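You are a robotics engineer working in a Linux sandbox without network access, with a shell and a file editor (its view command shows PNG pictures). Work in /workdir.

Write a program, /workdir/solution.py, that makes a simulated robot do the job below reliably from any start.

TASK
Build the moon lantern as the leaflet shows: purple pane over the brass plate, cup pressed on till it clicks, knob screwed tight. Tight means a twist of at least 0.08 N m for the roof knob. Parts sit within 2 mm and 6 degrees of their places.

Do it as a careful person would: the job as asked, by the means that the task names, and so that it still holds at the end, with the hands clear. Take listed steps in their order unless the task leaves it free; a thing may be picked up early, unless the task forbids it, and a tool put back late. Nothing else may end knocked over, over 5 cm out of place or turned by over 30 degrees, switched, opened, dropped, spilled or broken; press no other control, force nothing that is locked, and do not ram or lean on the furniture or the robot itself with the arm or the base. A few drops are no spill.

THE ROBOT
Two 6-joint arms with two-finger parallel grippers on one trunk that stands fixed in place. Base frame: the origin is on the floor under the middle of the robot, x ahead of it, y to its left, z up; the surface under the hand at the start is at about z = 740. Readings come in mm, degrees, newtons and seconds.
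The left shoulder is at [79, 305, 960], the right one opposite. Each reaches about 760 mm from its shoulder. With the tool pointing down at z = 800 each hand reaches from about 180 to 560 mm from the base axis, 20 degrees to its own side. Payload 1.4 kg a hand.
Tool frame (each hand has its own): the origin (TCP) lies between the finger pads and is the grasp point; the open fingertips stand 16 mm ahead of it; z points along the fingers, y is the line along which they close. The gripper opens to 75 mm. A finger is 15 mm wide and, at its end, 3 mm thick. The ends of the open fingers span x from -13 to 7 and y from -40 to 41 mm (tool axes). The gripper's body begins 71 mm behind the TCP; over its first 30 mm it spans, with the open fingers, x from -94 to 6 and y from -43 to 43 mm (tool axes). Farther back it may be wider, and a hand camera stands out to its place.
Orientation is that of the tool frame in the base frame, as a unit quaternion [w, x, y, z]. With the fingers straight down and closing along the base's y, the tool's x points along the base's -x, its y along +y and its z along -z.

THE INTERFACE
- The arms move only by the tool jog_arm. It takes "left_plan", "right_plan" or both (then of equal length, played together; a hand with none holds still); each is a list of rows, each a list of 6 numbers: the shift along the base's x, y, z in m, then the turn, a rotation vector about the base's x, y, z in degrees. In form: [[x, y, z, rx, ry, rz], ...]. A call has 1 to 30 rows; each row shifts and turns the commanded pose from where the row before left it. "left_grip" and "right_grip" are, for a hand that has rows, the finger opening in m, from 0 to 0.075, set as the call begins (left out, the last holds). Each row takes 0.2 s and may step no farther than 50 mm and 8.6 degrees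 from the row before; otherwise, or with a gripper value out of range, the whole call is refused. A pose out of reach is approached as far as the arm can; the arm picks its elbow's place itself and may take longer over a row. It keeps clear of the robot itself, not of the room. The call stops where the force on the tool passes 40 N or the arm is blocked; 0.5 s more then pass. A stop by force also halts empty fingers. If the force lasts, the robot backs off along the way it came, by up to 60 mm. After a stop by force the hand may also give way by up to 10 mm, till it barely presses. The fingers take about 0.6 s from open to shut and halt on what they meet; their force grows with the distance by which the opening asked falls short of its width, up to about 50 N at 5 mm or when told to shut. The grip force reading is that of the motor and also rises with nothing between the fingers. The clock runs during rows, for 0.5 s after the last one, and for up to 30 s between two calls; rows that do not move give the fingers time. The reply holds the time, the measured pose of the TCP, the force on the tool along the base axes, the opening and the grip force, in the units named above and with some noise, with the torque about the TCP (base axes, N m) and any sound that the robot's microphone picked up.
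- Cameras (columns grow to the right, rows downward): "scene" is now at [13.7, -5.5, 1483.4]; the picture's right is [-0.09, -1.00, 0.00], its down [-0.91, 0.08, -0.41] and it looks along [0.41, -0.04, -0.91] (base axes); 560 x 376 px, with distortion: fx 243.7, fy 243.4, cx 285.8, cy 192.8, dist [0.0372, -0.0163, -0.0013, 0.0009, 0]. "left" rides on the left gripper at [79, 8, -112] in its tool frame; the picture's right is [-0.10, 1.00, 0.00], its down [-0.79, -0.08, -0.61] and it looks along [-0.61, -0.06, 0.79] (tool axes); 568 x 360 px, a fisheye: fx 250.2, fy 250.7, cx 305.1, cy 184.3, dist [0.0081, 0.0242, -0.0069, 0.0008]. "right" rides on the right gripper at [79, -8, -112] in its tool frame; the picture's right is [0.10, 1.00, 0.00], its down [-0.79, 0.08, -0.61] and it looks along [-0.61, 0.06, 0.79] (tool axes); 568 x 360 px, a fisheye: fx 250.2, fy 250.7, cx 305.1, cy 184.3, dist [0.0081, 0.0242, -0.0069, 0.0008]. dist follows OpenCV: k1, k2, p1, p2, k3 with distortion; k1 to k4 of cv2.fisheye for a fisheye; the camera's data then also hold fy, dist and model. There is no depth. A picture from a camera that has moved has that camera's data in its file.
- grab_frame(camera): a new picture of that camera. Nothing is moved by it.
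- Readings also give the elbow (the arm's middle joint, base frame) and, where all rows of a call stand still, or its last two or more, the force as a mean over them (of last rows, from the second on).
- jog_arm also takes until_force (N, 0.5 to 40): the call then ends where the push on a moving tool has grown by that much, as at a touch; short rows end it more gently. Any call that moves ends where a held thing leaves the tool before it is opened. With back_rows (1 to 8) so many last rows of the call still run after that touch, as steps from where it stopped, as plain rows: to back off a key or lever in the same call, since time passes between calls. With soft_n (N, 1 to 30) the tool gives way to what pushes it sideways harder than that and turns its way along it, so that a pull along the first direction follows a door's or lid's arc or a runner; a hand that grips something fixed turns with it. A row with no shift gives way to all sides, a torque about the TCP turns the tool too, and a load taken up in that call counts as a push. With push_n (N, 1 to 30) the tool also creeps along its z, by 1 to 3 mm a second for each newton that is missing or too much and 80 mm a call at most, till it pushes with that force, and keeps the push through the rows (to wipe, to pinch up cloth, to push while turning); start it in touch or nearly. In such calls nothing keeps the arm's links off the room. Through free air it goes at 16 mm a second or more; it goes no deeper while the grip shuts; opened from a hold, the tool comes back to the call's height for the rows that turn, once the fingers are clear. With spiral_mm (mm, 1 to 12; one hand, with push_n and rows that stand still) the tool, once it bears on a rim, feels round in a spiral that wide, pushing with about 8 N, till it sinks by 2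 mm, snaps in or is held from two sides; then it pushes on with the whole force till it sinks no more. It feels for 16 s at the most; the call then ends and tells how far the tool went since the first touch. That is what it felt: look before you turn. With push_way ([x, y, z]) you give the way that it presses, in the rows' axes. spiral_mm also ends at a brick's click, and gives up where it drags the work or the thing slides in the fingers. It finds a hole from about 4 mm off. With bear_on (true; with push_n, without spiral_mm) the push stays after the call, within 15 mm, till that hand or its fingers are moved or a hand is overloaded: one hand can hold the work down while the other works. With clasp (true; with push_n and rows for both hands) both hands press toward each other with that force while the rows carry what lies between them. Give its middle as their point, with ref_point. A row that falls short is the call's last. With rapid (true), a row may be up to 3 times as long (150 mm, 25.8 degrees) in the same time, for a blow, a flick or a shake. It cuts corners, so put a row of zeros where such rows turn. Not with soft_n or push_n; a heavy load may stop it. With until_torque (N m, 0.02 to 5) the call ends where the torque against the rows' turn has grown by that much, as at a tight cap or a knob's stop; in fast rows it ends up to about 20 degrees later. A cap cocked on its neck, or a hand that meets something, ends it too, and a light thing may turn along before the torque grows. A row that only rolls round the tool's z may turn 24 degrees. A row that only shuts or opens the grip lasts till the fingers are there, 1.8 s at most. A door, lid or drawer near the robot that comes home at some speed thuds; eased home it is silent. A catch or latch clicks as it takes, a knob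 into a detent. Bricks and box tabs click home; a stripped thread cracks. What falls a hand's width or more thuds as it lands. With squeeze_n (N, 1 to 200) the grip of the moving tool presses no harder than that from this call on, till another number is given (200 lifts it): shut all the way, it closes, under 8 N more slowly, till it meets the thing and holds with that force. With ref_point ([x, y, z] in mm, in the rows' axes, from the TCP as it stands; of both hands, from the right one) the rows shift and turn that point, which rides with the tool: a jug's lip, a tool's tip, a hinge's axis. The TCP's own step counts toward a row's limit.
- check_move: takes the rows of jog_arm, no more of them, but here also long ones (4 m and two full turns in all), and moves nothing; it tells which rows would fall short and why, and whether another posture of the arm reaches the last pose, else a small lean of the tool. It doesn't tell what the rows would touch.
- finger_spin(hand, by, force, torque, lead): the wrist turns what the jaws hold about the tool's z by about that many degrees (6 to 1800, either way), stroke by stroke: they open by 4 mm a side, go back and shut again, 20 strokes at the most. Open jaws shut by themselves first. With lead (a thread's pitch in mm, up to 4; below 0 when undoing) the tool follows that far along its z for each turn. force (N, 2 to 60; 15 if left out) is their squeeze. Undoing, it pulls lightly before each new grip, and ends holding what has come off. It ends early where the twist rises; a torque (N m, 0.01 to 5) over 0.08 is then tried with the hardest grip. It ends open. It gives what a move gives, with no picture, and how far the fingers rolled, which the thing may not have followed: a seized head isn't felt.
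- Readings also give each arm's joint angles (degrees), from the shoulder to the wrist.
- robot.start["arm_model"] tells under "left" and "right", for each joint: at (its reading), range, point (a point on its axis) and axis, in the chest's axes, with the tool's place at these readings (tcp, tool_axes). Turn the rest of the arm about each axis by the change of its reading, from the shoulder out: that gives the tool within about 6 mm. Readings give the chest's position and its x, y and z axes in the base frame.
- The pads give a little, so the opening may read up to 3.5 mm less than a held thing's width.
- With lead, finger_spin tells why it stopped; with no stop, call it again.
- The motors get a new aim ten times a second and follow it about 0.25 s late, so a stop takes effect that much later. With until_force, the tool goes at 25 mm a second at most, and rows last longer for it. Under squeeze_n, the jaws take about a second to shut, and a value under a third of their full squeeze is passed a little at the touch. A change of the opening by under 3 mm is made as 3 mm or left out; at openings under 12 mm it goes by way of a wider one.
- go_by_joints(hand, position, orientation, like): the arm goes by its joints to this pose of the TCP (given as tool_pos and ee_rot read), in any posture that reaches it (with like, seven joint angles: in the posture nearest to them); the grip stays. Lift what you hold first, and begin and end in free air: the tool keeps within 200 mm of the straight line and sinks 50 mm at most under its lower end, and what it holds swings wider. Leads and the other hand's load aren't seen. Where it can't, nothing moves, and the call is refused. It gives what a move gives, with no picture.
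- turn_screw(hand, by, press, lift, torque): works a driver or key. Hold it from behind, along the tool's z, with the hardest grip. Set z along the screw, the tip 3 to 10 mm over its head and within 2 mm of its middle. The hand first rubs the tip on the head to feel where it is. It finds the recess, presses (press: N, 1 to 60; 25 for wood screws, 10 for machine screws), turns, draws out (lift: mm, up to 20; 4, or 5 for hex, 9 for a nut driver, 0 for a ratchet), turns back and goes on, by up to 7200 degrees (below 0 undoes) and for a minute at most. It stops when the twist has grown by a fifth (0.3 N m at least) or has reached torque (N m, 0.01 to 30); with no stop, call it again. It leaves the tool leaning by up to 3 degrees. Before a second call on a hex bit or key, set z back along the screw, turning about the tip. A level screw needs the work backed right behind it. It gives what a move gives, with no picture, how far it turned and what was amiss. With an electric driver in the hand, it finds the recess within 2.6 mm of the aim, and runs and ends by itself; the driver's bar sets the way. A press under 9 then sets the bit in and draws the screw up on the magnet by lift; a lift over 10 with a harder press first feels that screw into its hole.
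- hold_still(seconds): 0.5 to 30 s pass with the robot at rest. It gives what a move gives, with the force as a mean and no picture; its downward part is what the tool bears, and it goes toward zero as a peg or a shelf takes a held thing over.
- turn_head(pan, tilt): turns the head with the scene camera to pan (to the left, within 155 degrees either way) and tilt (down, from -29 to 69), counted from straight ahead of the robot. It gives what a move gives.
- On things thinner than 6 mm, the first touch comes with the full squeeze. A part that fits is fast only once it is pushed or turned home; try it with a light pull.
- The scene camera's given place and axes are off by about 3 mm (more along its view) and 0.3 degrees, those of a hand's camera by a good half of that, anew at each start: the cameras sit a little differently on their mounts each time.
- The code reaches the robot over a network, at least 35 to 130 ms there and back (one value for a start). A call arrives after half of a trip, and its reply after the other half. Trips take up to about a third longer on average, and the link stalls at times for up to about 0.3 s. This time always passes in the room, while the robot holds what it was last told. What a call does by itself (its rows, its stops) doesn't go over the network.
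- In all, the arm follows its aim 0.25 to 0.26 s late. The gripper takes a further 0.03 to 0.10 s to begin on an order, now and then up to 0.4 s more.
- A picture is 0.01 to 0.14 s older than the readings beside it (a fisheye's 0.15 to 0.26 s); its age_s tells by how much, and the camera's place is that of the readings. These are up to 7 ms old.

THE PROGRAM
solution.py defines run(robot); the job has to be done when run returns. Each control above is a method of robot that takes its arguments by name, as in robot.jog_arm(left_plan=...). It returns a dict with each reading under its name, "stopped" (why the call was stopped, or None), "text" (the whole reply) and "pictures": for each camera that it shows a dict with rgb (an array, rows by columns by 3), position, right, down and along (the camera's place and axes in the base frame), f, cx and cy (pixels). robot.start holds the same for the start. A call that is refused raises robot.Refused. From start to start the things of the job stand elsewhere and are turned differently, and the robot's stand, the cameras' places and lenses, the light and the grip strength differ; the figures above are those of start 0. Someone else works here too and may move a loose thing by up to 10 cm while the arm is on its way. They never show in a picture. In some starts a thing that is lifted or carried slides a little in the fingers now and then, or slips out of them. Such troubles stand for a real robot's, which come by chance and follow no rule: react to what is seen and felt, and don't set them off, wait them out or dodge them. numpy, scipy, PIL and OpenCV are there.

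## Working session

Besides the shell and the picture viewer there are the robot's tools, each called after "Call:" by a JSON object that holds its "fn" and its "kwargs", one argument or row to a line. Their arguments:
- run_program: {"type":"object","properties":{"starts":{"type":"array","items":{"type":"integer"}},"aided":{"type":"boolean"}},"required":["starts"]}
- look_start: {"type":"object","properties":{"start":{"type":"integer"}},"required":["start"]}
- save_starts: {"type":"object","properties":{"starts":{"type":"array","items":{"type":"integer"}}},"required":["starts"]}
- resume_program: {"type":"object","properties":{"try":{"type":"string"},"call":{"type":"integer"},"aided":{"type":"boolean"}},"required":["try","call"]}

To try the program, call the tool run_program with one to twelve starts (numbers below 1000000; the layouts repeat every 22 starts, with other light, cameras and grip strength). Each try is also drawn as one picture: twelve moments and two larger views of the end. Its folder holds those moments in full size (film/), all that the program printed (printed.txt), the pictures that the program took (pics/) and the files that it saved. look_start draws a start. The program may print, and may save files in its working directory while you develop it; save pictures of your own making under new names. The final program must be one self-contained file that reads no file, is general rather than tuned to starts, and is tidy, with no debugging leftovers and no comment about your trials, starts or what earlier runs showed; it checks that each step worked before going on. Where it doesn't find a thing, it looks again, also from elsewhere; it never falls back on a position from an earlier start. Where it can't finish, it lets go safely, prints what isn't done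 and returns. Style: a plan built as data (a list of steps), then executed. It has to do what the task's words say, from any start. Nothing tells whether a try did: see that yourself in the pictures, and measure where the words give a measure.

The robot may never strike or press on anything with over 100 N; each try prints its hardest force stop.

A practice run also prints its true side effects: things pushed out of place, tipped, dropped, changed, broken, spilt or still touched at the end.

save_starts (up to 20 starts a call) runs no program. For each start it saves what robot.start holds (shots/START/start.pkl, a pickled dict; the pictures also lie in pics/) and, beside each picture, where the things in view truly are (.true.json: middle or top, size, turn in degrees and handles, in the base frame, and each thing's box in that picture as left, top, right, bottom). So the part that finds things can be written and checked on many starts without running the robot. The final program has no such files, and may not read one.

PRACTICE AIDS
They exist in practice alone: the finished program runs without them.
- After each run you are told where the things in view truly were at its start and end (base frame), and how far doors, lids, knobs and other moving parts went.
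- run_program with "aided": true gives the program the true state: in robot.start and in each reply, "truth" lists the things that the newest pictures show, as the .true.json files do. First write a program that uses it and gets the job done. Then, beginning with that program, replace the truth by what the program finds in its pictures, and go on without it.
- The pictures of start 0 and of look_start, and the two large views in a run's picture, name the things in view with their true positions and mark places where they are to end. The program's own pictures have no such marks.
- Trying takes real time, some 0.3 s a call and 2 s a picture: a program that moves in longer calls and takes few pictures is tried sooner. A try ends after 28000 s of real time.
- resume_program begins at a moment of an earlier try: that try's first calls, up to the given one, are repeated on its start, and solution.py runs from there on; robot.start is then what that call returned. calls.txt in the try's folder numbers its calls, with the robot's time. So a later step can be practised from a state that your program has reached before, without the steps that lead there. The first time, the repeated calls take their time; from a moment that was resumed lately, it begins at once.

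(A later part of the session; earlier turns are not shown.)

```bash
cd /workdir && python audit.py 039; ls runs/039_start114; cat runs/039_start114/notes.txt | tail -80
```

```text
02 panes@551 0,-45,0 45,-1,0 1,45,0 -45,0,0 posts 1 0,0,772 1,0,802 snap 1 T [0.32, 0.49] [0, 0, 25] 13 B 0 S 0 R 0 N 0 miss 10.0 cpu 73
05 panes@428 -1,-45,0 45,0,0 1,45,0 -45,1,0 posts 1 0,0,772 0,0,802 snap 1 T [0.11, 0.41] [0, 0, 20] 16 B 1 S 2 R 1 N 0 miss 10.0 cpu 96
12 panes@546 0,-45,0 45,0,0 1,45,0 -45,0,0 posts 1 0,0,772 0,0,802 snap 1 T [0.08, 0.43] [0, 0, 12] 16 B 0 S 2 R 1 N 0 miss 10.0 cpu 72
13 panes@572 0,-45,0 45,0,0 0,44,0 -45,-1,0 posts 1 0,0,772 0,-1,802 snap 1 T [0.1, 0.34] [0, 0, 13] 18 B 0 S 1 R 0 N 0 miss 10.0 cpu 77
14 panes@424 -1,-45,0 45,-1,0 0,44,0 -45,0,0 posts 1 0,0,772 0,-1,802 snap 1 T [] [] 0 B 1 S 2 R 4 N 0 miss 10.0 cpu 108
15 panes@701 0,-45,0 45,0,0 0,46,0 -45,0,0 posts 1 0,0,772 0,0,802 snap 1 T [0.13, 0.4] [0, 0, 14] 18 B 0 S 3 R 2 N 2 miss 10.0 cpu 102
17 panes@731 0,-45,0 45,0,0 -1,46,0 -45,1,0 posts 1 0,0,772 0,1,802 snap 1 T [0.26, 0.38] [0, 0, 22] 24 B 3 S 1 R 2 N 1 miss 10.0 cpu 103
18 panes@503 0,-45,0 45,0,0 0,45,0 -45,0,0 posts 1 0,0,772 1,-1,802 snap 1 T [0.43, 0.4] [0, -1, 8] 20 B 0 S 1 R 2 N 0 miss 10.0 cpu 91
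19 panes@465 0,-45,0 45,0,0 0,45,0 -45,0,0 posts 0 0,0,772 -1,0,802 snap 1 T [0.09, 0.44] [0, 0, 19] 16 B 0 S 0 R 1 N 0 miss 13.9 cpu 96
20 panes@553 0,-45,0 45,-1,0 0,44,0 -44,-1,0 posts 1 0,0,772 0,-1,802 snap 1 T [0.12, 0.58] [0, 0, 9] 12 B 1 S 2 R 0 N 0 miss 10.0 cpu 79
21 panes@560 -1,-44,0 45,0,0 1,45,0 -45,1,0 posts 1 0,0,772 0,0,802 snap 1 T [0.14, 0.44] [0, 0, 13] 19 B 0 S 0 R 0 N 0 miss 10.0 cpu 64
26 panes@698 -1,-45,0 45,-1,0 0,46,0 -45,1,0 posts 1 0,0,772 0,0,802 snap 1 T [0.14, 0.37] [0, 0, 12] 18 B 1 S 2 R 1 N 1 miss 10.0 cpu 88
calls.txt
film
film.png
log.pkl
notes.txt
pics
printed.txt
short.pkl
solution.py
st
[452] PLAN roof inf None None
[452] RELAY roof inf None None beat inf
[452] TROUBLE the roof is out of reach 
[453] travel right [130.0,-560.0,1000.0] 1 0
[456]      low: crown 0.44(1.0) roof 0.20(1.0)
[456] RECOVER {'pane rack': 0.84, 'post rack': 0.91, 'roof': 0.2, 'base': 0.6, 'knob': 0.9} None
[458]      low: crown 0.43(1.0)
[462]      low: crown 0.42(1.0)
[462] travel left [266.0,24.0,936.0] 1 10.0
[464] travel left [290.0,220.0,890.0] 1 10.0
[466] travel left [130.0,560.0,1000.0] 1 0
[467] travel right [290.0,-220.0,890.0] 1 10.0
[469] travel right [130.0,-560.0,1000.0] 1 0
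[470] travel left [290.0,440.0,890.0] 1 10.0
[472] travel left [130.0,560.0,1000.0] 1 0
[473] travel right [290.0,-440.0,890.0] 1 10.0
[475] travel right [130.0,-560.0,1000.0] 1 0
[476] travel left [510.0,39.0,879.0] 1 10.0
[478]      low: crown 0.45(1.0)
[478] travel left [500.0,225.0,887.0] 1 10.0
[480] travel left [130.0,560.0,1000.0] 1 0
[481] travel right [500.0,-225.0,887.0] 1 10.0
[483] travel right [130.0,-560.0,1000.0] 1 0
[484] travel left [500.0,435.0,887.0] 1 10.0
[486] LOCATED roof left [891.5,556.3,773.3]
[486] ==== MARK put the roof on cpu 81
[486] PLAN roof inf None None
[486] RELAY roof inf None None beat inf
[486] TROUBLE the roof is out of reach 
[487] travel left [130.0,560.0,1000.0] 1 0
[490]      low: crown 0.44(1.0) roof 0.29(1.0)
[490] RECOVER {'pane rack': 0.84, 'post rack': 0.9, 'roof': 0.29, 'base': 0.6, 'knob': 0.89} None
[492]      low: crown 0.44(1.0)
[496]      low: crown 0.42(1.0)
[496] travel left [266.0,24.0,936.0] 1 10.0
[498] travel left [290.0,220.0,890.0] 1 10.0
[500] travel left [130.0,560.0,1000.0] 1 0
[501] travel right [290.0,-220.0,890.0] 1 10.0
[503] travel right [130.0,-560.0,1000.0] 1 0
[504] travel left [290.0,440.0,890.0] 1 10.0
[506] travel left [130.0,560.0,1000.0] 1 0
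[507] travel right [290.0,-440.0,890.0] 1 10.0
[509] travel right [130.0,-560.0,1000.0] 1 0
[510] travel left [510.0,39.0,879.0] 1 10.0
[512]      low: crown 0.45(1.0)
[512] travel left [500.0,225.0,887.0] 1 10.0
[514] travel left [130.0,560.0,1000.0] 1 0
[515] travel right [500.0,-225.0,887.0] 1 10.0
[517] travel right [130.0,-560.0,1000.0] 1 0
[518] travel left [500.0,435.0,887.0] 1 10.0
[520] LOCATED roof left [885.3,552.3,773.3]
[520] ==== MARK put the roof on cpu 93
[520] PLAN roof inf None None
[520] RELAY roof inf None None beat inf
[520] TROUBLE the roof is out of reach 
[521] travel left [130.0,560.0,1000.0] 1 0
[524]      low: crown 0.44(1.0) roof 0.25(1.0)
[524] RECOVER {'pane rack': 0.84, 'post rack': 0.87, 'roof': 0.25, 'base': 0.6, 'knob': 0.9} None
[526]      low: crown 0.44(1.0)
[530]      low: crown 0.43(1.0)
[530] travel left [266.0,24.0,936.0] 1 10.0
[532] travel left [290.0,220.0,890.0] 1 10.0
[534] travel left [130.0,560.0,1000.0] 1 0
[535] travel right [290.0,-220.0,890.0] 1 10.0
[537] travel right [130.0,-560.0,1000.0] 1 0
[538] travel left [290.0,440.0,890.0] 1 10.0
[540] travel left [130.0,560.0,1000.0] 1 0
[541] travel right [290.0,-440.0,890.0] 1 10.0
[543] travel right [130.0,-560.0,1000.0] 1 0
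[544] travel left [510.0,39.0,879.0] 1 10.0
[546] travel left [500.0,225.0,887.0] 1 10.0
[548] travel left [130.0,560.0,1000.0] 1 0
[549] travel right [500.0,-225.0,887.0] 1 10.0
[551] travel right [130.0,-560.0,1000.0] 1 0
[552] travel left [500.0,435.0,887.0] 1 10.0
[554] LOCATED roof left [892.7,555.1,773.3]
[554] ==== MARK put the roof on cpu 108
[554] PLAN roof inf None None
[554] RELAY roof inf None None beat inf
[554] TROUBLE the roof is out of reach 
```

```bash
cd /workdir && cat src/j_build.py
```

```text
# ---------------------------------------------------------------- the job

HEAD_VIEWS = ((0, 62), (25, 52), (-25, 52))
FIRST_VIEWS = [(hand, tool) for hand, side in zip(HANDS, (1, -1))
               for tool in (WAITING[hand], shift(360, side * 110, 960) @ turn(z=-side * 25) @ turn(y=168))]
SEARCH_POINTS = np.array([[x, y, TABLE + 70] for x in (290, 520) for y in (0, 220, -220, 440, -440)])
ANYWHERE = np.ones(GRID[0].shape, bool)
PLAIN_LEAD = 0.25  # a pose whose matches add up to this much more than any unlike one's is the true one


def around(point, radius):
    return np.hypot(GRID[0] - point[0], GRID[1] - point[1]) < radius


class Builder(Hands):
    """The steps of the job. Each one can be begun again after a trouble."""

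    def __init__(self, robot):
        super().__init__(robot)
        self.homes, self.turned = {}, 0.0
        self.surveyed, self.chosen_site, self.chosen_seat, self.resisted = False, None, None, False

    # ---- what has been achieved

    def has_survey(self, _):
        return self.surveyed

    def knows(self, name):
        return name in self.belief.local

    def is_seated(self, name):
        return self.knows(name) and self.belief.parent.get(name) == SEATS[name][0] and name not in self.askew

    def has_posts(self, count):
        return sum(map(self.is_seated, POSTS)) >= count

    def is_sited(self, name):
        return self.has_posts(1) or (self.chosen_site is not None and self.knows(name) and name not in self.belief.holder
                                     and norm((self.belief.pose(name) - self.chosen_site)[:2, 3]) < 30)

    def is_tight(self, name):
        return self.resisted and self.is_seated(name)

    def is_clear(self, _):
        return not self.belief.holder and all(map(self.parked, HANDS))

    # ---- finding

    def outlooks(self, points):
        """Names one camera after another, each brought to where it has a new view of the table."""
        for hand in HANDS:
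            self.park(hand)
        for pan, tilt in HEAD_VIEWS:
            self.robot.turn_head(pan=pan, tilt=tilt)
            yield "scene"
        for point in points:
            for hand, tool in islice(viewpoints(self.belief, point, self.belief.holder), 1):
                self.travel(hand, tool, want=40)
                yield hand

    def locate(self, name):
        """Finds a thing anew, wherever it is on the table."""
        last = [self.belief.middle(name) + 70 * UP] if name in self.belief.local else []
        for camera in self.outlooks([*last, *SEARCH_POINTS]):
            if self.eyes.discover(self.eyes.look(camera, skip=self.belief.family(name)), name, ANYWHERE):
                note("LOCATED", name, camera, self.belief.middle(name))  #D
                return
        raise Trouble(f"the {name} is nowhere to be seen")

    def inspect(self, name):
        """Finds from close by how a thing lies. One view can mislead, so all its poses are tried in several."""
        belief, totals, views = self.belief, 0, 0
        places = [shift(z=TABLE) @ turn(z=yaw) @ rest for rest, yaws, _ in RESTS[name] for yaw in yaws]
        for hand in self.views_of(name, 6):
            sight = self.eyes.look(hand, 420, belief.family(name))
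            if self.eyes.discover(sight, name, around(belief.middle(name), 60)):
                matches, places = sight.try_poses(name, places, 4 if views else 12)
                totals, views = totals + matches, views + 1
                best = places[totals.argmax()]
                belief.put(name, best, spread(3, 3, 0, 0, 0, 4))
                sight.fit([name], guessed=True)
                note("inspected", name, belief.pose(name)[:3, 2], round(totals.max() - totals[places[:, :3, 2] @ best[:3, 2] < 0.85].max(), 2), truths(self.arms[hand].reply, belief.pose(name), 30))  #D
                if totals.max() > totals[places[:, :3, 2] @ best[:3, 2] < 0.85].max() + PLAIN_LEAD:
                    break
        if not views:
            raise Trouble(f"the {name} is not where it was")

    def retrieve(self, name):
        """Looks whether a post or a pane that has slipped out stands in its rack again."""
        rack, offset = self.taken_from[name]
        self.belief.join(name, rack, offset, PLAY[kind(name, rack)])
        if not any((self.eyes.look(hand, 420, doubted=[name]).agreement(name) or 0) > 0.6 for hand in self.views_of(name, 2)):
            self.belief.forget(name)
            raise Trouble(f"the {name} is lost")

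    def survey(self, _):
        """Finds all things from the head, and then learns the arms' errors from how the hands' cameras see them."""
        belief, eyes = self.belief, self.eyes

        def discover_all(sight):
            for name in RESTS:
                if name not in belief.local:
                    eyes.discover(sight, name, ANYWHERE)

        for camera in self.outlooks([]):
            sight = eyes.look(camera)
            if eyes.table is None:
                eyes.map_table(sight)
            discover_all(sight)
            if all(name in belief.local for name in RESTS):
                break
        for hand, tool in FIRST_VIEWS:
            self.travel(hand, tool, want=40)
            discover_all(eyes.look(hand))
        self.surveyed = True

    # ---- making things reachable

    def relay(self, name, site, keep_out, beat=np.inf):
        """Puts a loose part down where it is easier to take to the lantern, unless that costs more than beat."""
        belief = self.belief
        places, crowding = resting_places(belief, name, self.eyes.table, keep_out)
        home = [seat_costs(belief, name, hand, places_of(name, site)).min(0) for hand in HANDS]
        transfer = best_transfer(belief, name, places, onward_costs(belief, name, places, crowding, home))
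        note("RELAY", name, transfer.cost, transfer.hand, transfer.hand and places[transfer.goal][:3, 3], "beat", beat)  #D
        if transfer.cost + 1 >= beat:
            return False
        self.pick(name, transfer.hand, transfer.grasp)
        self.put_down(name, places[transfer.goal])
        return True

    def clear(self, name, place, site):
        """Sets aside the loose parts that are in the way of a thing's new place, or of the lantern that will stand there."""
        belief, body = self.belief, (place, LANTERN if name == "base" else shape_of(name))
        for other in SEATS:
            if other in RESTS and other not in belief.parent:
                gap = least_under(distance_map([body]), belief.pose(other)[None], other)[0]
                shut_in = gap < 90 and name == "base" and other != "candle" and min(
                    pick_costs(belief, other, hand, skip=belief.family(name), extra=[body]).min() for hand in HANDS) > LOOSE
                if gap < 15 or shut_in:
                    if other == "knob":
                        self.inspect(other)
                    if not self.relay(other, site, [body, (site, LANTERN)]) and gap < 8:
                        raise Trouble(f"the {other} cannot be set aside")

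    def nudge(self, name):
        """Slides a rack a little, if that brings a thing within reach."""
        belief = self.belief
        racks = [belief.parent[name]] if name in belief.parent else [rack for rack in FIXTURES if belief.children(rack)]
        options = [(*best_nudge(belief, name, rack, self.homes.get(rack, belief.pose(rack)), self.eyes.table), rack) for rack in racks]
        for place, gain, rack in sorted(options, key=lambda option: -option[1])[:1]:
            note("NUDGE", rack, gain, untwist(inv(belief.pose(rack)) @ place) * [1, 1, 1, 57, 57, 57])  #D
            if gain > 1:
                self.clear(rack, place, belief.pose("base"))
                self.homes.setdefault(rack, belief.pose(rack))
                self.slide(rack, place)
                return True
        return False

    def site(self, name):
        """Carries the base, by its cup, to where both arms can work on it."""
        belief = self.belief
        sites, costs = lantern_sites(belief, self.eyes.table, [part for part in SEATS if not self.is_seated(part)])
        k = costs.argmin()
        note("SITE", costs[0], costs[k], sites[k][:3, 3], yaw_of(sites[k]))  #D
        self.clear(name, sites[k], sites[k])
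        if k:
            near = np.flatnonzero((norm(sites[:, :2, 3] - sites[k][:2, 3], axis=1) < 1) & (costs < costs[k] + 1))
            transfer = best_transfer(belief, name, sites[near], costs[near])
            if not transfer.hand:
                raise Trouble("the base cannot be carried")
            self.pick(name, transfer.hand, transfer.grasp)
            self.put_down(name, sites[near[transfer.goal]])
        self.chosen_site = sites[k]

    def put_back(self, name):
        """Frees a hand: a loose part is put on free table, any other where it was taken from."""
        if name not in RESTS:
            self.insert(name, *self.taken_from[name])
        elif name == "base" or not self.relay(name, self.belief.pose("base"), [(self.belief.pose("base"), LANTERN)]):
            self.put_down(name, self.taken_from[name])

    # ---- building

    def seats_for(self, name):
        """A part's free places. A post is given the socket that leaves good ones for the others."""
        belief, offsets = self.belief, SEATS[name][1]
        if name in belief.holder:
            return self.chosen_seat[None]
        if name not in POSTS:
            return offsets[free_seats(belief, name)]
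        posts = [name] + [post for post in POSTS if post != name and belief.parent.get(post) == "post rack"]
        return offsets[linear_sum_assignment(fitting_costs(belief, posts, belief.pose("base")[None])[:, 0])[1][:1]]

    def fetch(self, name):
        """Chooses one of a part's places and takes the part up in a grasp that suits it."""
        belief = self.belief
        for _ in range(5):
            if name == "knob" and name not in belief.parent:
                self.inspect(name)
            offsets, base = self.seats_for(name), belief.pose("base")
            transfer = best_transfer(belief, name, belief.pose(SEATS[name][0]) @ offsets)
            note("PLAN", name, transfer.cost, transfer.hand, transfer.hand and 180 - tilt_of(transfer.grasp))  #D
            if name in belief.holder and not transfer.hand:
                self.put_back(name)
                continue
            if belief.parent.get(name) in FIXTURES:
                mates = belief.children(belief.parent[name])
                dear = transfer.cost > 10 or building_costs(belief, mates, base[None])[0] > 9 + 1.5 * len(mates)
                if dear and self.nudge(name):
                    continue
            elif name in RESTS and transfer.cost > LOOSE:
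                if self.relay(name, base, [(base, LANTERN)], transfer.cost) or not transfer.hand and self.nudge(name):
                    continue
            if transfer.hand:
                self.chosen_seat = offsets[transfer.goal]
                return self.pick(name, transfer.hand, transfer.grasp)
            break
        raise Trouble(f"the {name} is out of reach")

    def mount(self, name):
        if not self.knows(name):
            self.retrieve(name)
        self.fetch(name)
        self.insert(name, SEATS[name][0], self.chosen_seat)

    def raise_post(self, _):
        """Of the posts that are left, sets the one whose socket the others would hem in most."""
        belief, sockets = self.belief, places_of(POSTS[0], self.belief.pose("base"))

        def urgency(post):
            if not self.knows(post) or belief.parent.get(post) != "post rack":
                return np.inf
            goals = belief.pose("base") @ self.seats_for(post)
            others = [(socket, SHAPES["post"]) for socket in sockets if norm(socket - goals[0]) > 10]
            return min(best_transfer(belief, post, goals, extra=others).cost, 100) - min(best_transfer(belief, post, goals).cost, 50)

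        self.mount(max((post for post in POSTS if not self.is_seated(post)), key=urgency))

    def tighten(self, name):
        """Turns the knob down in long strokes, then in short ones until the whole lantern turns along.

        That takes several times the twist that is asked for. If the fingers slip first, the twist itself has to be high."""
        belief = self.belief
        cost, hand, arc, _ = best_arc(belief, shift(*belief.pose(name)[:3, 3]))
        if not hand:
            raise Trouble("the knob is out of reach")
        note("ARC", cost, hand, len(arc))  #D
        self.reach(name, hand, inv(belief.pose(name)) @ shift(*belief.pose(name)[:3, 3]) @ arc[0])
        at, followed, torque, left = 0, 0.0, 0.0, 360 * THREAD / PITCH - self.turned
        last = min(left, 0) - 240
        while followed < 6 and left > last:
            count = int(np.clip(left / 10, 3, len(arc) - 1))
            first = min(at, len(arc) - 1 - count)
            tools = shift(*belief.pose(name)[:3, 3]) @ arc
            if first < at:
                self.arms[hand].follow(belief.solve(hand, tools[first:at][::-1])[0], pace=0.9)
            if norm((belief.tool(hand) - tools[first])[:3, 3]) > 3.5:
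                self.come_in(hand, self.posture(hand, tools[first]), tools[first][:3, 3], -UP, 10)
            options = {"pace": 0.6, "until_torque": 0.2} if count > 5 else {"pace": 0.2}
            along, torque = self.stroke(name, hand, tools[first:first + count + 1], **options)
            at = int(norm((tools - belief.tool(hand))[:, :3, :3], axis=(1, 2)).argmin())
            self.turned += 10 * max(at - first, 1)
            left = 360 * THREAD / PITCH - self.turned
            followed += along * (left < 360 and along > 1.5)
            belief.join(name, "roof", shift(z=CHIMNEY + PITCH * max(left, 0) / 360), PLAY[name])
        note("TIGHT", followed, left)  #D
        self.resisted = followed >= 6 or torque > 0.25
        self.draw_back(name, hand)
        self.confirm(name, hand)

    def finish(self, _):
        for hand in HANDS:
            self.park(hand)

    # ---- after a trouble

    def back_off(self, hand):
        """Gets a hand clear of what it was working on, as far as it can go straight back."""
        arm, name, tool = self.arms[hand], self.held(hand), self.belief.tool(hand)
        if name and not self.holds(name, hand):
            self.belief.forget(name)
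        if not self.held(hand) and arm.reply[hand + "_gripper_force"] > 3:
            arm.grip(min(arm.width + 16, 75))
        for share in (1, 0.6, 0.3) * (not self.parked(hand)):
            with suppress(Trouble):
                return self.glide(hand, shift(z=25 * share) @ tool if self.held(hand) else tool @ shift(z=-45 * share), free=False)

    def recover(self):
        """Gets the hands clear, finds again whatever is not seen where it was, and puts down what may rest on the table."""
        belief = self.belief
        for hand in HANDS:
            self.back_off(hand)
        camera = next(self.outlooks([]))
        roots = [name for name in RESTS if name in belief.local and name not in ("leaflet", *belief.parent, *belief.holder)]
        for name in roots:
            belief.loosen(name, spread(2, 2, 0, 0, 0, 1))
        sight = self.eyes.look(camera)
        note("RECOVER", {n: round(float(sight.agreement(n) or -1), 2) for n in roots}, self.suspect)  #D
        for name in roots:
            if (sight.agreement(name) or name != self.suspect) < 0.55:
                self.locate(name)
        self.suspect = None
        for name in map(self.held, HANDS):
            if name in RESTS:
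                self.put_back(name)

    def lay_down(self, name):
        """Lowers a thing beside the work until it bears on something, and lets go of it."""
        belief, hand = self.belief, self.belief.holder[name]
        self.park(hand)
        height = apply(belief.pose(name), SKINS[name])[:, 2].min() - TABLE
        with suppress(Trouble):
            self.arms[hand].follow(self.line(hand, shift(z=-height) @ belief.tool(hand)), False, pace=0.2, until_force=8)
        self.open_from(name, hand)
        belief.forget(name)
        self.back_off(hand)

    def give_up(self):
        """Sets down what the hands hold, one way or another, and takes them away."""
        for hand in HANDS:
            for free in (self.put_back, self.lay_down):
                with suppress(Exception):
                    self.back_off(hand)
                    if self.held(hand):
                        free(self.held(hand))
            with suppress(Exception):
                self.park(hand)


Step = namedtuple("Step", "words action done subject")
PLAN = [
    Step("look over the table", Builder.survey, Builder.has_survey, None),
    *[Step(f"find the {name}", Builder.locate, Builder.knows, name) for name in RESTS if name != "leaflet"],
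    Step("press the cup on", Builder.mount, Builder.is_seated, "cup"),
    Step("bring the base within reach", Builder.site, Builder.is_sited, "base"),
    Step("set the candle in", Builder.mount, Builder.is_seated, "candle"),
    *[Step(f"raise post {count} of 4", Builder.raise_post, Builder.has_posts, count) for count in (1, 2, 3, 4)],
    *[Step(f"slide the {name} pane in", Builder.mount, Builder.is_seated, name) for name in ("purple", "orange", "yellow", "teal")],
    *[Step(f"put the {name} on", Builder.mount, Builder.is_seated, name) for name in ("crown", "roof", "knob")],
    Step("screw the knob tight", Builder.tighten, Builder.is_tight, "knob"),
    Step("take the hands away", Builder.finish, Builder.is_clear, None),
]
ATTEMPTS = 9  # for each step, counting the recoveries


def carry_out(builder, plan):
    """Always works on the first step that is not done. Gives the steps that are left when one will not succeed."""
    attempts, troubled = Counter(), False
    while True:
        undone = [step for step in plan if not step.done(builder, step.subject)]
        if not undone or attempts[undone[0]] == ATTEMPTS:
            return undone
        step = undone[0]
        attempts[step] += 1
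        try:
            if troubled:
                builder.recover()
            else:
                step.action(builder, step.subject)
            troubled = False
            mark(step.words)  #D
        except Exception as trouble:  # whatever it was, the hands have to get clear before anything else is done
            import traceback; isinstance(trouble, Trouble) or note("TROUBLE Traceback", traceback.format_exc())  #D
            note("TROUBLE", trouble, truths(builder.arms["left"].reply, np.eye(4), 0))  #D
            print(f"Trying to {step.words}: {trouble}.")
            troubled = True


def run(robot):
    builder = Builder(robot)
    undone = carry_out(builder, PLAN)
    if undone:
        builder.give_up()
    print("Not done: " + "; ".join(step.words for step in undone) + "." if undone else "The lantern is built.")
```

```bash
cd /workdir && cat src/i_skills.py src/h_eyes.py
```

```text
# ---------------------------------------------------------------- handling things

PARKED = {hand: shift(130, side * 560, 1000) @ turn(z=side * 70) @ turn(y=170) for hand, side in zip(HANDS, (1, -1))}
WAITING = {hand: shift(330, side * 380, 970) @ turn(z=side * 15) @ turn(y=175) for hand, side in zip(HANDS, (1, -1))}
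SWAYS = np.radians([[a, b, c] for a in (-1.5, 0, 1.5) for b in (-2.5, -1.2, 0, 1.2, 2.5) for c in (-2, -1, 0, 1, 2)])
HOVER = 5.0
# Where to aim in turn when a part does not go in: along the camera's view, where it errs most, and across it.
PROBES = np.array([(0, 0), (0, 0), (1.5, 0), (-1.5, 0), (0, 1.2), (0, -1.2), (3, 0), (-3, 0),
                   (1.5, 1.2), (-1.5, -1.2), (-1.5, 1.2), (1.5, -1.2), (4.5, 0), (-4.5, 0)])


class Hands:
    """Moves, picks and puts, with a look before and after each."""

    def __init__(self, robot):
        self.robot, self.arms = robot, {hand: Arm(robot, hand) for hand in HANDS}
        self.belief = Belief(self.arms)
        self.eyes = Eyes(robot, self.belief)
        self.taken_from, self.askew, self.suspect = {}, set(), None
        for arm in self.arms.values():
            arm.belief = self.belief

    def held(self, hand):
        return next((self.belief.root(name) for name, holder in self.belief.holder.items() if holder == hand), None)

    def posture(self, hand, tool):
        posture, room = self.belief.solve(hand, tool)
        if room < 0:
            raise Trouble(f"the {hand} hand cannot reach {tool[:3, 3].round()}")
        return posture

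    def parked(self, hand):
        return norm((self.belief.tool(hand) - (WAITING if self.held(hand) else PARKED)[hand])[:3, 3]) < 60

    def park(self, hand):
        """An empty hand waits beside the table, a loaded one over it."""
        if not self.parked(hand):
            self.travel(hand, (WAITING if self.held(hand) else PARKED)[hand], alone=False)

    def travel(self, hand, tool, grip=None, alone=True, want=22.0):
        """Goes round whatever is in the way, after the other arm has made room."""
        belief, name = self.belief, self.held(hand)
        if alone:
            self.park(HANDS[hand == "left"])
        load = apply(inv(belief.tool(hand)) @ belief.pose(name), skin_of(belief, name)) if name else None
        room = Room(belief, hand, max(self.arms[hand].width, grip or 0), load, belief.family(name) if name else ())
        way, miss = room.path(belief.posture(hand), self.posture(hand, tool), want)
        note("travel", hand, tool[:3, 3].round(), len(way), round(miss, 1))  #D
        if miss > want / 2:
            raise Trouble(f"the {hand} hand has no free way to {tool[:3, 3].round()}")
        self.arms[hand].follow(way, pace=0.7 if name else 0.9, grip=grip)
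        if name:
            self.carried(name)

    def carried(self, name):
        """A thing may slide in the fingers on its way, or out of them."""
        if not self.holds(name, self.belief.holder[name]):
            raise Trouble(f"the {name} has slipped out")
        self.belief.loosen(name, spread(0.15, 0, 0.15, 0.05, 0.3, 0.05))

    def line(self, hand, tool, step=35.0):
        """Postures along the straight way to a tool pose."""
        now = self.belief.tool(hand)
        way, turning = tool[:3, 3] - now[:3, 3], rotvec(tool[:3, :3] @ now[:3, :3].T)
        shares = np.linspace(0, 1, 2 + int(np.hypot(norm(way), 120 * norm(turning)) / step))[1:]
        return [self.posture(hand, pose(rot(k * turning) @ now[:3, :3], now[:3, 3] + k * way)) for k in shares]

    def glide(self, hand, tool, pace=0.25, free=True):
        self.arms[hand].follow(self.line(hand, tool), free, pace=pace)

    def come_in(self, hand, goal, point, way, run=14.0):
        """Comes to a posture along a way, after a run-up that lets every joint arrive sliding, from a known side."""
        arm = self.arms[hand]
        tool, outward = self.belief.links(hand, goal)[2], unit((point - arm.chain.origin) * [1, 1, 0])
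        turns = SWAYS @ np.array([outward, np.cross(UP, outward), UP])
        steps = np.linalg.solve(arm.chain.jacobian(goal), np.c_[run * way + np.cross(turns, tool[:3, 3] - point), turns].T).T
        strokes = np.where([0, 1, 0, 0, 0, 0], steps, np.abs(steps)) / STROKE
        step = steps[(strokes.clip(-1, 1).sum(1) - 8 * norm(turns, axis=1) - 3 * np.abs(steps).max(1)).argmax()]
        arm.follow([goal - step * min(1, 0.12 / np.abs(step).max()), goal], pace=0.14)

    def look(self, hand, *names):
        """A close look. The named things have to be where they are thought to be."""
        sight = self.eyes.look(hand, 420, doubted=[name for name in names if name in self.belief.parent])
        for name in names:
            if (sight.agreement(name) or 1) < SEEN:
                self.suspect = self.belief.root(name)
                raise Trouble(f"the {name} is not where it was")

    def leeway(self, hand, tool, back):
        """How far, up to back, the arm can draw straight back from a tool pose."""
        backs = np.linspace(0, back, 12)
        able = self.belief.solve(hand, np.array([tool @ shift(z=-by) for by in backs[1:]]))[1] > 1
        return backs[np.cumprod(able).sum()]

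    def reach(self, name, hand, grasp):
        """Brings the open fingers round a thing."""
        belief, grip = self.belief, GRIPS[kind(name)]

        def at(back):
            return belief.pose(name) @ grasp @ shift(z=-self.leeway(hand, belief.pose(name) @ grasp, back))

        def off(back):
            return (inv(at(back)) @ belief.tool(hand))[:3, 3]

        back = backing(skin_of(belief, name), grasp)
        self.travel(hand, at(back + STAND_OFF), grip=grip.width + 2 * grip.gap)
        self.look(hand, name)
        note("pick", name, off(back + STAND_OFF))  #D
        if norm(off(back)[:2]) > 4:
            self.glide(hand, at(back - 4))
            self.look(hand, name)
        self.glide(hand, at(12))
        self.look(hand, name)
        for _ in range(4):
            self.come_in(hand, self.posture(hand, at(0)), at(0)[:3, 3], at(0)[:3, 2], 12)
            note("  at", off(0))  #D
            if norm(off(0)) > 11:
                raise Trouble(f"the {hand} arm is held up on its way to the {name}")
            if norm(off(0)) < 2.2:
                break
        self.look(hand, name)

    def holds(self, name, hand):
        """Whether the fingers stand as far apart as the thing is wide."""
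        return -3 < self.arms[hand].width + 1 - GRIPS[kind(name)].width < (11 if name == "knob" else 3)

    def close_on(self, name, hand):
        self.arms[hand].grip(0, squeeze_n=200)
        note("  width", self.arms[hand].width)  #D
        if not self.holds(name, hand):
            raise Trouble(f"the fingers missed the {name}")

    def open_from(self, name, hand):
        arm = self.arms[hand]
        arm.press(0, self.belief.tool(hand)[:3, 3], 2)
        arm.grip(max(arm.width + 1, GRIPS[kind(name)].width) + 12)

    def draw_back(self, name, hand):
        tool = self.belief.tool(hand)
        back = backing(skin_of(self.belief, name), inv(self.belief.pose(name)) @ tool)
        self.glide(hand, tool @ shift(z=-self.leeway(hand, tool, back)))

    def pick(self, name, hand, grasp):
        belief = self.belief
        if name in belief.holder:
            return
        self.reach(name, hand, grasp)
        self.close_on(name, hand)
        self.taken_from[name] = (belief.parent[name], belief.seat[name][0]) if name in belief.parent else belief.pose(name)
        belief.take(name, hand, grasp)
        self.glide(hand, shift(z=GRIPS[kind(name)].lift) @ belief.tool(hand))
        self.carried(name)
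        self.look(hand, name)

    def slide(self, rack, place):
        """Draws a rack over the table by a part that stands in it."""
        belief = self.belief
        _, hand, grasp, name = best_handle(belief, rack, place)
        if not hand:
            raise Trouble(f"the {rack} cannot be moved")
        self.reach(name, hand, grasp)
        self.close_on(name, hand)
        before = inv(belief.tool(hand)) @ belief.pose(rack)
        self.arms[hand].drag(self.line(hand, shift(z=-2) @ place @ inv(before), 8))
        self.open_from(name, hand)
        after = belief.tool(hand) @ before @ belief.seat[name][0]
        belief.put(rack, shift(*after[:2, 3], TABLE) @ turn(z=yaw_of(after)) @ shift(z=belief.seat[name][0][2, 3])
                   @ inv(belief.seat[name][0]), spread(4, 4, 0, 0, 0, 3))
        self.look(hand)
        self.draw_back(name, hand)
        self.look(hand, rack)
        note("  slid", untwist(inv(place) @ belief.pose(rack)) * [1, 1, 1, 57, 57, 57])  #D

    def tool_for(self, name, place):
        """The tool pose that brings a held thing into a place."""
        return place @ inv(self.belief.pose(name)) @ self.belief.tool(self.belief.holder[name])

    def crossing(self, hand, place, fit, mouth):
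        """How far off the tips of a held thing would meet the mouth's level if only the shoulder moved; their heights."""
        points, axes, _ = self.belief.links(hand, self.belief.posture(hand))
        way = np.cross(axes[1], mouth[:3, 3] - points[1]) @ mouth[:3, :3]
        tips = apply(inv(mouth) @ place, fit.tips)
        return (tips - tips[:, 2:] * way / way[2])[:, :2] - fit.targets, tips[:, 2]

    def poised(self, hand, fit, mouth):
        """The pose just over a mouth from which the shoulder alone brings each tip into its place."""
        place = mouth @ fit.over(HOVER)
        off = self.crossing(hand, place, fit, mouth)[0]
        if fit.tilt:
            place = mouth @ turn(z=-np.degrees(np.diff(off[:, 1])[0] / np.diff(fit.targets[:, 0])[0])) @ inv(mouth) @ place
        return mouth @ shift(*-self.crossing(hand, place, fit, mouth)[0].mean(0)) @ inv(mouth) @ place

    def line_up(self, name, parent, fit, mouth, tries=12):
        """Brings a held thing over the mouth of its place, again and again until it is seen to be true to it."""
        belief, hand = self.belief, self.belief.holder[name]

        def true(attempt):
            off, heights = self.crossing(hand, belief.pose(name), fit, mouth())
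            note("    line", off, heights)  #D
            return norm(off / fit.within, axis=1).max() < 1 + attempt / tries and heights.min() > 0.5

        for attempt in range(tries):
            place = self.poised(hand, fit, mouth())
            self.come_in(hand, self.posture(hand, self.tool_for(name, place)), mouth()[:3, 3], -UP)
            if true(attempt) or attempt == 0:
                self.look(hand, belief.root(parent))
                if true(attempt):
                    return

    def dip(self, name, fit, mouth):
        """Lowers a lined-up thing, tip after tip. Tells whether all went in: one that is caught stalls or strays."""
        belief, hand = self.belief, self.belief.holder[name]
        arm, reach = self.arms[hand], norm((mouth[:3, 3] - self.arms[hand].chain.origin)[:2])
        for tip in ([np.min, np.max] if fit.tilt else [np.max]):
            off, heights = start, _ = self.crossing(hand, belief.pose(name), fit, mouth)
            levels = [tip(heights)]
            while levels[-1] > -fit.depth:
                stalled = len(levels) > 5 or len(levels) > 2 and levels[-2] - levels[-1] < 0.5
                if stalled or levels[-1] > -1 and norm(off - start, axis=1).max() > 2.2:
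                    return levels[-1] < -1 and not fit.tilt  # a push may yet take it down the chamfer
                arm.sink((np.clip(levels[-1], 0, 12) + 3) / reach)
                off, heights = self.crossing(hand, belief.pose(name), fit, mouth)
                levels.append(tip(heights))
                note("     dip", off, heights)  #D
        return True

    def push_home(self, name, fit, place):
        """Takes a thing that has entered its place all the way down. Tells whether it got there."""
        belief, hand = self.belief, self.belief.holder[name]
        arm = self.arms[hand]

        def height():
            return (inv(place) @ belief.pose(name))[2, 3]

        for level in (fit.entry - 12, fit.entry - 24, fit.entry / 2, fit.entry / 4, 3) if fit.entry > 20 else ():
            self.glide(hand, self.tool_for(name, shift(z=level) @ place), free=False, pace=0.15)
            note("   down", untwist(inv(place) @ belief.pose(name)) * [1, 1, 1, 57, 57, 57], truths(arm.reply, place))  #D
            if height() > level + 6:
                return False
        for force in fit.forces:
            before, clicked = height(), "snap" in arm.press(force, place[:3, 3])["text"]
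            note("   press", force, untwist(inv(place) @ belief.pose(name)) * [1, 1, 1, 57, 57, 57], truths(arm.reply, place))  #D
            if name == "cup" and clicked:
                return True
            if name != "cup" and height() < 0.7 and before - height() < 1.5:
                break
        if name != "cup" and height() < -6:  # it sits higher in the fingers than it seemed to
            belief.lower(name, height())
            return False
        aside = norm((inv(place) @ belief.pose(name))[:2, 3])
        return name != "cup" and height() < min(0.45 * fit.entry, 8) and before - height() < 4 and aside < 8

    def jolted(self, name, parent):
        """After a touch the arm, the held thing and the work may all have given way a little."""
        self.belief.arm_touched(self.belief.holder[name])
        self.belief.loosen(name, spread(0.1, 0, 0.1, 0.05, 0.15, 0.05))
        self.belief.loosen(self.belief.root(parent), spread(0.8, 0.8, 0, 0, 0, 0.5))

    def insert(self, name, parent, offset):
        """Carries a held thing to its place in another one and sets it in."""
        belief, hand = self.belief, self.belief.holder[name]
        arm, aside = self.arms[hand], np.zeros(2)

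        def place():
            return belief.pose(parent) @ offset

        def mouth():
            return place() @ shift(*aside, fit.entry + fit.tips[0, 2])

        def hover():
            return self.tool_for(name, mouth() @ fit.over(HOVER + 14))

        fit = FITS[kind(name, parent)].towards(apply(inv(place()), arm.chain.origin))
        self.travel(hand, hover())
        self.look(hand, name, belief.root(parent))
        view = unit((belief.tool(hand)[:3, 0] @ place()[:3, :3])[:2])
        for along, across in PROBES:
            aside = fit.within * (along * view + across * view[::-1] * [-1, 1])
            self.line_up(name, parent, fit, mouth)
            if self.dip(name, fit, mouth()) and self.push_home(name, fit, place()):
                self.let_go(name, parent, offset)
                note("   after", truths(arm.reply, place()))  #D
                return
            note("   BLOCKED", along, across, truths(arm.reply, place(), 25))  #D
            self.glide(hand, hover(), free=False)
            self.jolted(name, parent)
        raise Trouble(f"the {name} does not go in")

    def put_down(self, name, place):
        """Carries a held thing to a place on the table."""
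        belief, hand = self.belief, self.belief.holder[name]
        arm, middle = self.arms[hand], apply(place, shape_of(name).middle)

        def height():
            return apply(belief.pose(name), SKINS[name])[:, 2].min() - TABLE

        self.travel(hand, self.tool_for(name, shift(z=18) @ place))
        self.look(hand, name)
        self.come_in(hand, self.posture(hand, self.tool_for(name, shift(z=4) @ place)), middle, -UP)
        for _ in range(4):
            before = height()
            arm.sink((max(before, 0) + 3) / norm((middle - arm.chain.origin)[:2]))
            note("   sink", before, height())  #D
            if height() < 2.5 and before - height() < 1:
                break
        middle_now = apply(belief.pose(name), shape_of(name).middle)
        self.let_go(name, offset=shift(*(middle_now - middle)[:2]) @ place)

    def let_go(self, name, parent=None, offset=None):
        belief, hand = self.belief, self.belief.holder[name]
        self.open_from(name, hand)
        if parent:
            belief.join(name, parent, offset, PLAY[kind(name, parent)])
            belief.loosen(belief.root(name), spread(1.5, 1.5, 0, 0, 0, 1))
        else:
            belief.set_down(name, offset)
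        self.draw_back(name, hand)
        self.confirm(name, hand)
        error = untwist(inv(belief.pose(parent) @ offset) @ belief.pose(name)) if parent else np.zeros(6)
        note("   error", error * [1, 1, 1, 57, 57, 57])  #D
        if norm(error[:3]) > 3 or np.degrees(norm(error[3:])) > 6:
            self.askew.add(name)
            raise Trouble(f"the {name} sits askew")
        self.askew.discard(name)

    def views_of(self, name, count):
        """Names one hand after another, each brought to where it has a new close view of a thing."""
        for hand, tool in islice(viewpoints(self.belief, self.belief.middle(name), self.belief.family(name)), count):
            self.travel(hand, tool)
            yield hand

    def confirm(self, name, hand):
        """Looks whether a thing has stayed where it was let go, if need be from elsewhere too."""
        misses = 0
        for camera in chain([hand], self.views_of(name, 2)):
            agreement = self.eyes.look(camera, 420, doubted=[name] * (name in self.belief.parent)).agreement(name)
            note("   confirm", name, agreement)  #D
            if (agreement or 0) > (SEEN if misses else SURE):
                return
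            misses += agreement is not None
        if misses > 1:
            self.belief.forget(name)
            raise Trouble(f"the {name} has not stayed in its place")

    def stroke(self, name, hand, arc, **options):
        """Takes a new grip on the knob and turns it through a run of grasps.

        Tells how far the lantern turned along, and the twist at the end."""
        belief, arm = self.belief, self.arms[hand]
        yaw = yaw_of(belief.pose("roof"))
        self.close_on(name, hand)
        with suppress(Trouble):
            arm.follow(belief.solve(hand, shift(z=-1) @ arc[1:])[0], False, **options)
        torque = arm.reply[hand + "_ft_torque"][2]
        reply = arm.reply  #D
        self.open_from(name, hand)
        belief.loosen("base", spread(1.5, 1.5, 0, 0, 0, 8))
        self.look(hand, name)
        note("  stroke", len(arc), torque, wrap(yaw - yaw_of(belief.pose("roof"))), (reply["stopped"] or "-")[:4], (inv(belief.pose("roof")) @ belief.pose(name))[2, 3] - CHIMNEY, truths(reply, belief.pose(name), 20))  #D
        return wrap(yaw - yaw_of(belief.pose("roof"))), torque


# ---------------------------------------------------------------- looking

SEEN, SURE = 0.42, 0.7  # a thing that matches a picture worse than the first is not there; worse than the second, in doubt
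PUSHED, SLID, ASKEW = spread(8, 8, 0, 0, 0, 5), spread(4, 0.3, 4, 1, 6, 1), spread(3, 3, 5, 4, 4, 3)


class Eyes:
    """Takes pictures and keeps the belief true to them."""

    def __init__(self, robot, belief):
        self.robot, self.belief = robot, belief
        self.tables, self.table, self.plate = {}, None, np.zeros(4)
        for post, place in zip(POSTS, RACK_OF_POSTS):
            belief.join(post, "post rack", place, PLAY["post"])
        for pane, place in zip(PANES, RACK_OF_PANES):
            belief.join(pane, "pane rack", place, PLAY["racked pane"])
        for hand in HANDS:
            self.sight(hand, robot.start).fit_jaws()

    def sight(self, camera, reply=None):
        picture = Picture(camera, (reply or self.robot.grab_frame(camera=camera))["pictures"][camera])
        if camera == "scene":
            self.belief.head = picture.told
        self.tables[camera] = picture.table_colour(self.belief.camera(camera)[0], self.tables.get(camera))
        picture.classify(self.tables[camera])
        return Sight(self.belief, picture)

    def look(self, camera, within=1e4, skip=(), doubted=()):
        """Fits all that lies near a camera to a new picture. Gives the sight, with each seen thing's match.

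        What matches badly may have been pushed, have slid in the fingers or sit askew: it is looked for more widely."""
        belief, sight = self.belief, self.sight(camera)
        eye = belief.camera(camera)[0][:3, 3]
        names = [n for n in belief.local if n not in ("leaflet", *skip) and norm(belief.pose(n)[:3, 3] - eye) < within]
        for name in [name for name in names if belief.holder.get(name) == camera and name not in belief.parent]:
            drop = sight.sag(name)
            if drop:
                note("     SAG", name, drop)  #D
                belief.lower(name, drop)
        before = belief.copy()
        sight.matches = sight.fit(names)
        for name in [*sorted({belief.root(name) for name in sight.matches}), *doubted]:
            was = sight.agreement(name)
            if was is None or was > 0.6:
                continue
            after = belief.copy()
            belief.restore(before)
            belief.loosen(name, ASKEW if name in belief.parent else SLID if name in belief.holder else PUSHED)
            loosened, matches = belief.copy(), sight.fit(names)
            if (sight.agreement(name, matches) or 0) > max(was + 0.1, 0.66):
                note("     SHIFTED", name, was, sight.agreement(name, matches))  #D
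                before, sight.matches = loosened, matches
            else:
                belief.restore(after)
        if sight.matches.get("base", 0) > 0.6:
            self.find_plate(sight)
        return sight

    def map_table(self, sight):
        """The table's top, as the distance of each cell of the grid from its rim."""
        bare = (sight.from_above(0, 0)[0] > 0.5).astype(np.uint8)
        _, labels, sizes, _ = cv2.connectedComponentsWithStats(cv2.morphologyEx(bare, cv2.MORPH_OPEN, np.ones((3, 3))))
        cells = np.argwhere(labels == 1 + sizes[1:, -1].argmax())[:, ::-1]
        top = cv2.fillConvexPoly(np.zeros_like(bare), cv2.convexHull(cells.astype(np.int32)), 1)
        self.table = CELL * cv2.distanceTransform(np.pad(top, 1), cv2.DIST_L2, 5)[1:-1, 1:-1]

    def discover(self, sight, name, region):
        """Finds a thing in a region of the table. Tells whether it did."""
        belief, new = self.belief, name not in self.belief.local
        if not sight.find(name, region & (self.table > 0)):
            return False
        if name == "base":
            self.plate *= 0
            self.find_plate(sight)
        if name == "post rack" and new and belief.pose(name)[1, 0] > 0:
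            belief.put(name, belief.pose(name) @ turn(z=180), spread(2, 2, 0, 0, 0, 1))
            sight.fit(belief.family(name), guessed=True)
        return True

    def find_plate(self, sight):
        """Keeps the base's frame turned to the side on which the pictures so far have shown most brass."""
        base = self.belief.pose("base")
        self.plate += [sight.tint("brass", apply(base @ quarter, PLATE), ["base"])[0] for quarter in QUARTERS]
        side = int(self.plate.argmax())
        if side:
            self.belief.relabel("base", QUARTERS[side])
            self.plate = np.roll(self.plate, -side)
```

```bash
cd /workdir && grep -n "" runs/039_start114/notes.txt | awk -F'[][]' '$2>=385 && $2<=452' | cut -c1-220
```

```text
299:[386]   width 29.1
300:[388] travel left [371.0,11.0,913.0] 2 0
301:[391]     line [[1.2,2.9],[0.4,3.7]] [2.0,2.4]
302:[392]     line [[2.0,3.3],[1.1,4.2]] [1.7,2.5]
303:[393]     line [[2.7,0.9],[2.2,1.4]] [3.5,4.1]
304:[394]     line [[-0.2,1.2],[-0.0,1.0]] [4.1,4.8]
305:[395]     line [[1.5,-0.1],[1.5,-0.0]] [4.7,5.0]
306:[396]     line [[0.9,1.0],[0.6,1.3]] [4.8,4.6]
307:[397]     line [[0.8,-0.5],[0.9,-0.5]] [6.1,6.1]
308:[398]     line [[0.6,-0.4],[0.8,-0.6]] [5.7,6.0]
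309:[399]      dip [[0.7,0.0],[0.9,-0.2]] [-4.6,-4.4]
310:[400]    press 4 [-0.2,0.6,1.2,1.2,1.0,-0.1] base(375,-34,754/-174/0) pane(370,11,811/6/0) pane(330,-38,811/95/0) pane(379,-79,811/6/0) pane(420,-29,811/96/0) crow(375,-34,870/-174/2)
311:[401]    press 4 [-1.0,0.3,0.1,1.3,1.0,-0.3] base(375,-34,754/-174/0) pane(370,11,811/6/0) pane(330,-38,811/95/0) pane(379,-79,811/6/0) pane(420,-29,811/96/0) crow(375,-33,870/-174/2)
312:[405]    confirm crown 0.78
313:[405]    error [-0.1,0.1,-0.1,-0.0,-0.0,-0.1]
314:[405]    after base(375,-34,754/-174/0) pane(370,11,811/6/0) pane(330,-38,811/95/0) pane(379,-79,811/6/0) pane(420,-29,811/96/0) crow(375,-33,868/-174/0)
315:[405] ==== MARK put the crown on cpu 53
316:[405] PLAN roof 2.08 right 20.0
317:[405] travel left [130.0,560.0,1000.0] 1 0
318:[406] travel right [340.0,-224.0,838.0] 2 0
319:[408] pick roof [3.2,3.4,0.6]
320:[413]   at [-1.2,-0.7,0.5]
321:[415]   width 27.6
322:[417]      SAG roof 12.5
323:[417] travel right [375.0,-33.0,960.0] 2 0
324:[420]    >> jog_arm ['stopped in row 15 (right hand): the held thing left the tool; the commanded pose is now the measured one']
325:[420] TROUBLE the right arm was held up (stopped in row 15 (right hand): the held thing left the tool; the commanded pose is now the measured one) 
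326:[422] travel right [130.0,-560.0,1000.0] 1 0
327:[425]      low: crown 0.43(1.0)
328:[425] RECOVER {'pane rack': 0.83, 'post rack': 0.88, 'base': 0.59, 'knob': 0.9} None
329:[425] ==== MARK put the roof on cpu 56
330:[427]      low: crown 0.44(1.0)
331:[431]      low: crown 0.42(1.0)
332:[431] travel left [266.0,24.0,936.0] 1 10.0
333:[433] travel left [290.0,220.0,890.0] 1 10.0
334:[435] travel left [130.0,560.0,1000.0] 1 0
335:[436] travel right [290.0,-220.0,890.0] 1 10.0
336:[438] travel right [130.0,-560.0,1000.0] 1 0
337:[439] travel left [290.0,440.0,890.0] 1 10.0
338:[441] travel left [130.0,560.0,1000.0] 1 0
339:[442] travel right [290.0,-440.0,890.0] 1 10.0
340:[444] travel right [130.0,-560.0,1000.0] 1 0
341:[445] travel left [510.0,39.0,879.0] 1 10.0
342:[447]      low: crown 0.44(1.0)
343:[447] travel left [500.0,225.0,887.0] 1 10.0
344:[449] travel left [130.0,560.0,1000.0] 1 0
345:[450] travel right [500.0,-225.0,887.0] 1 10.0
346:[452] LOCATED roof right [926.2,609.6,773.3]
347:[452] ==== MARK find the roof cpu 67
348:[452] PLAN roof inf None None
349:[452] RELAY roof inf None None beat inf
350:[452] TROUBLE the roof is out of reach 
```

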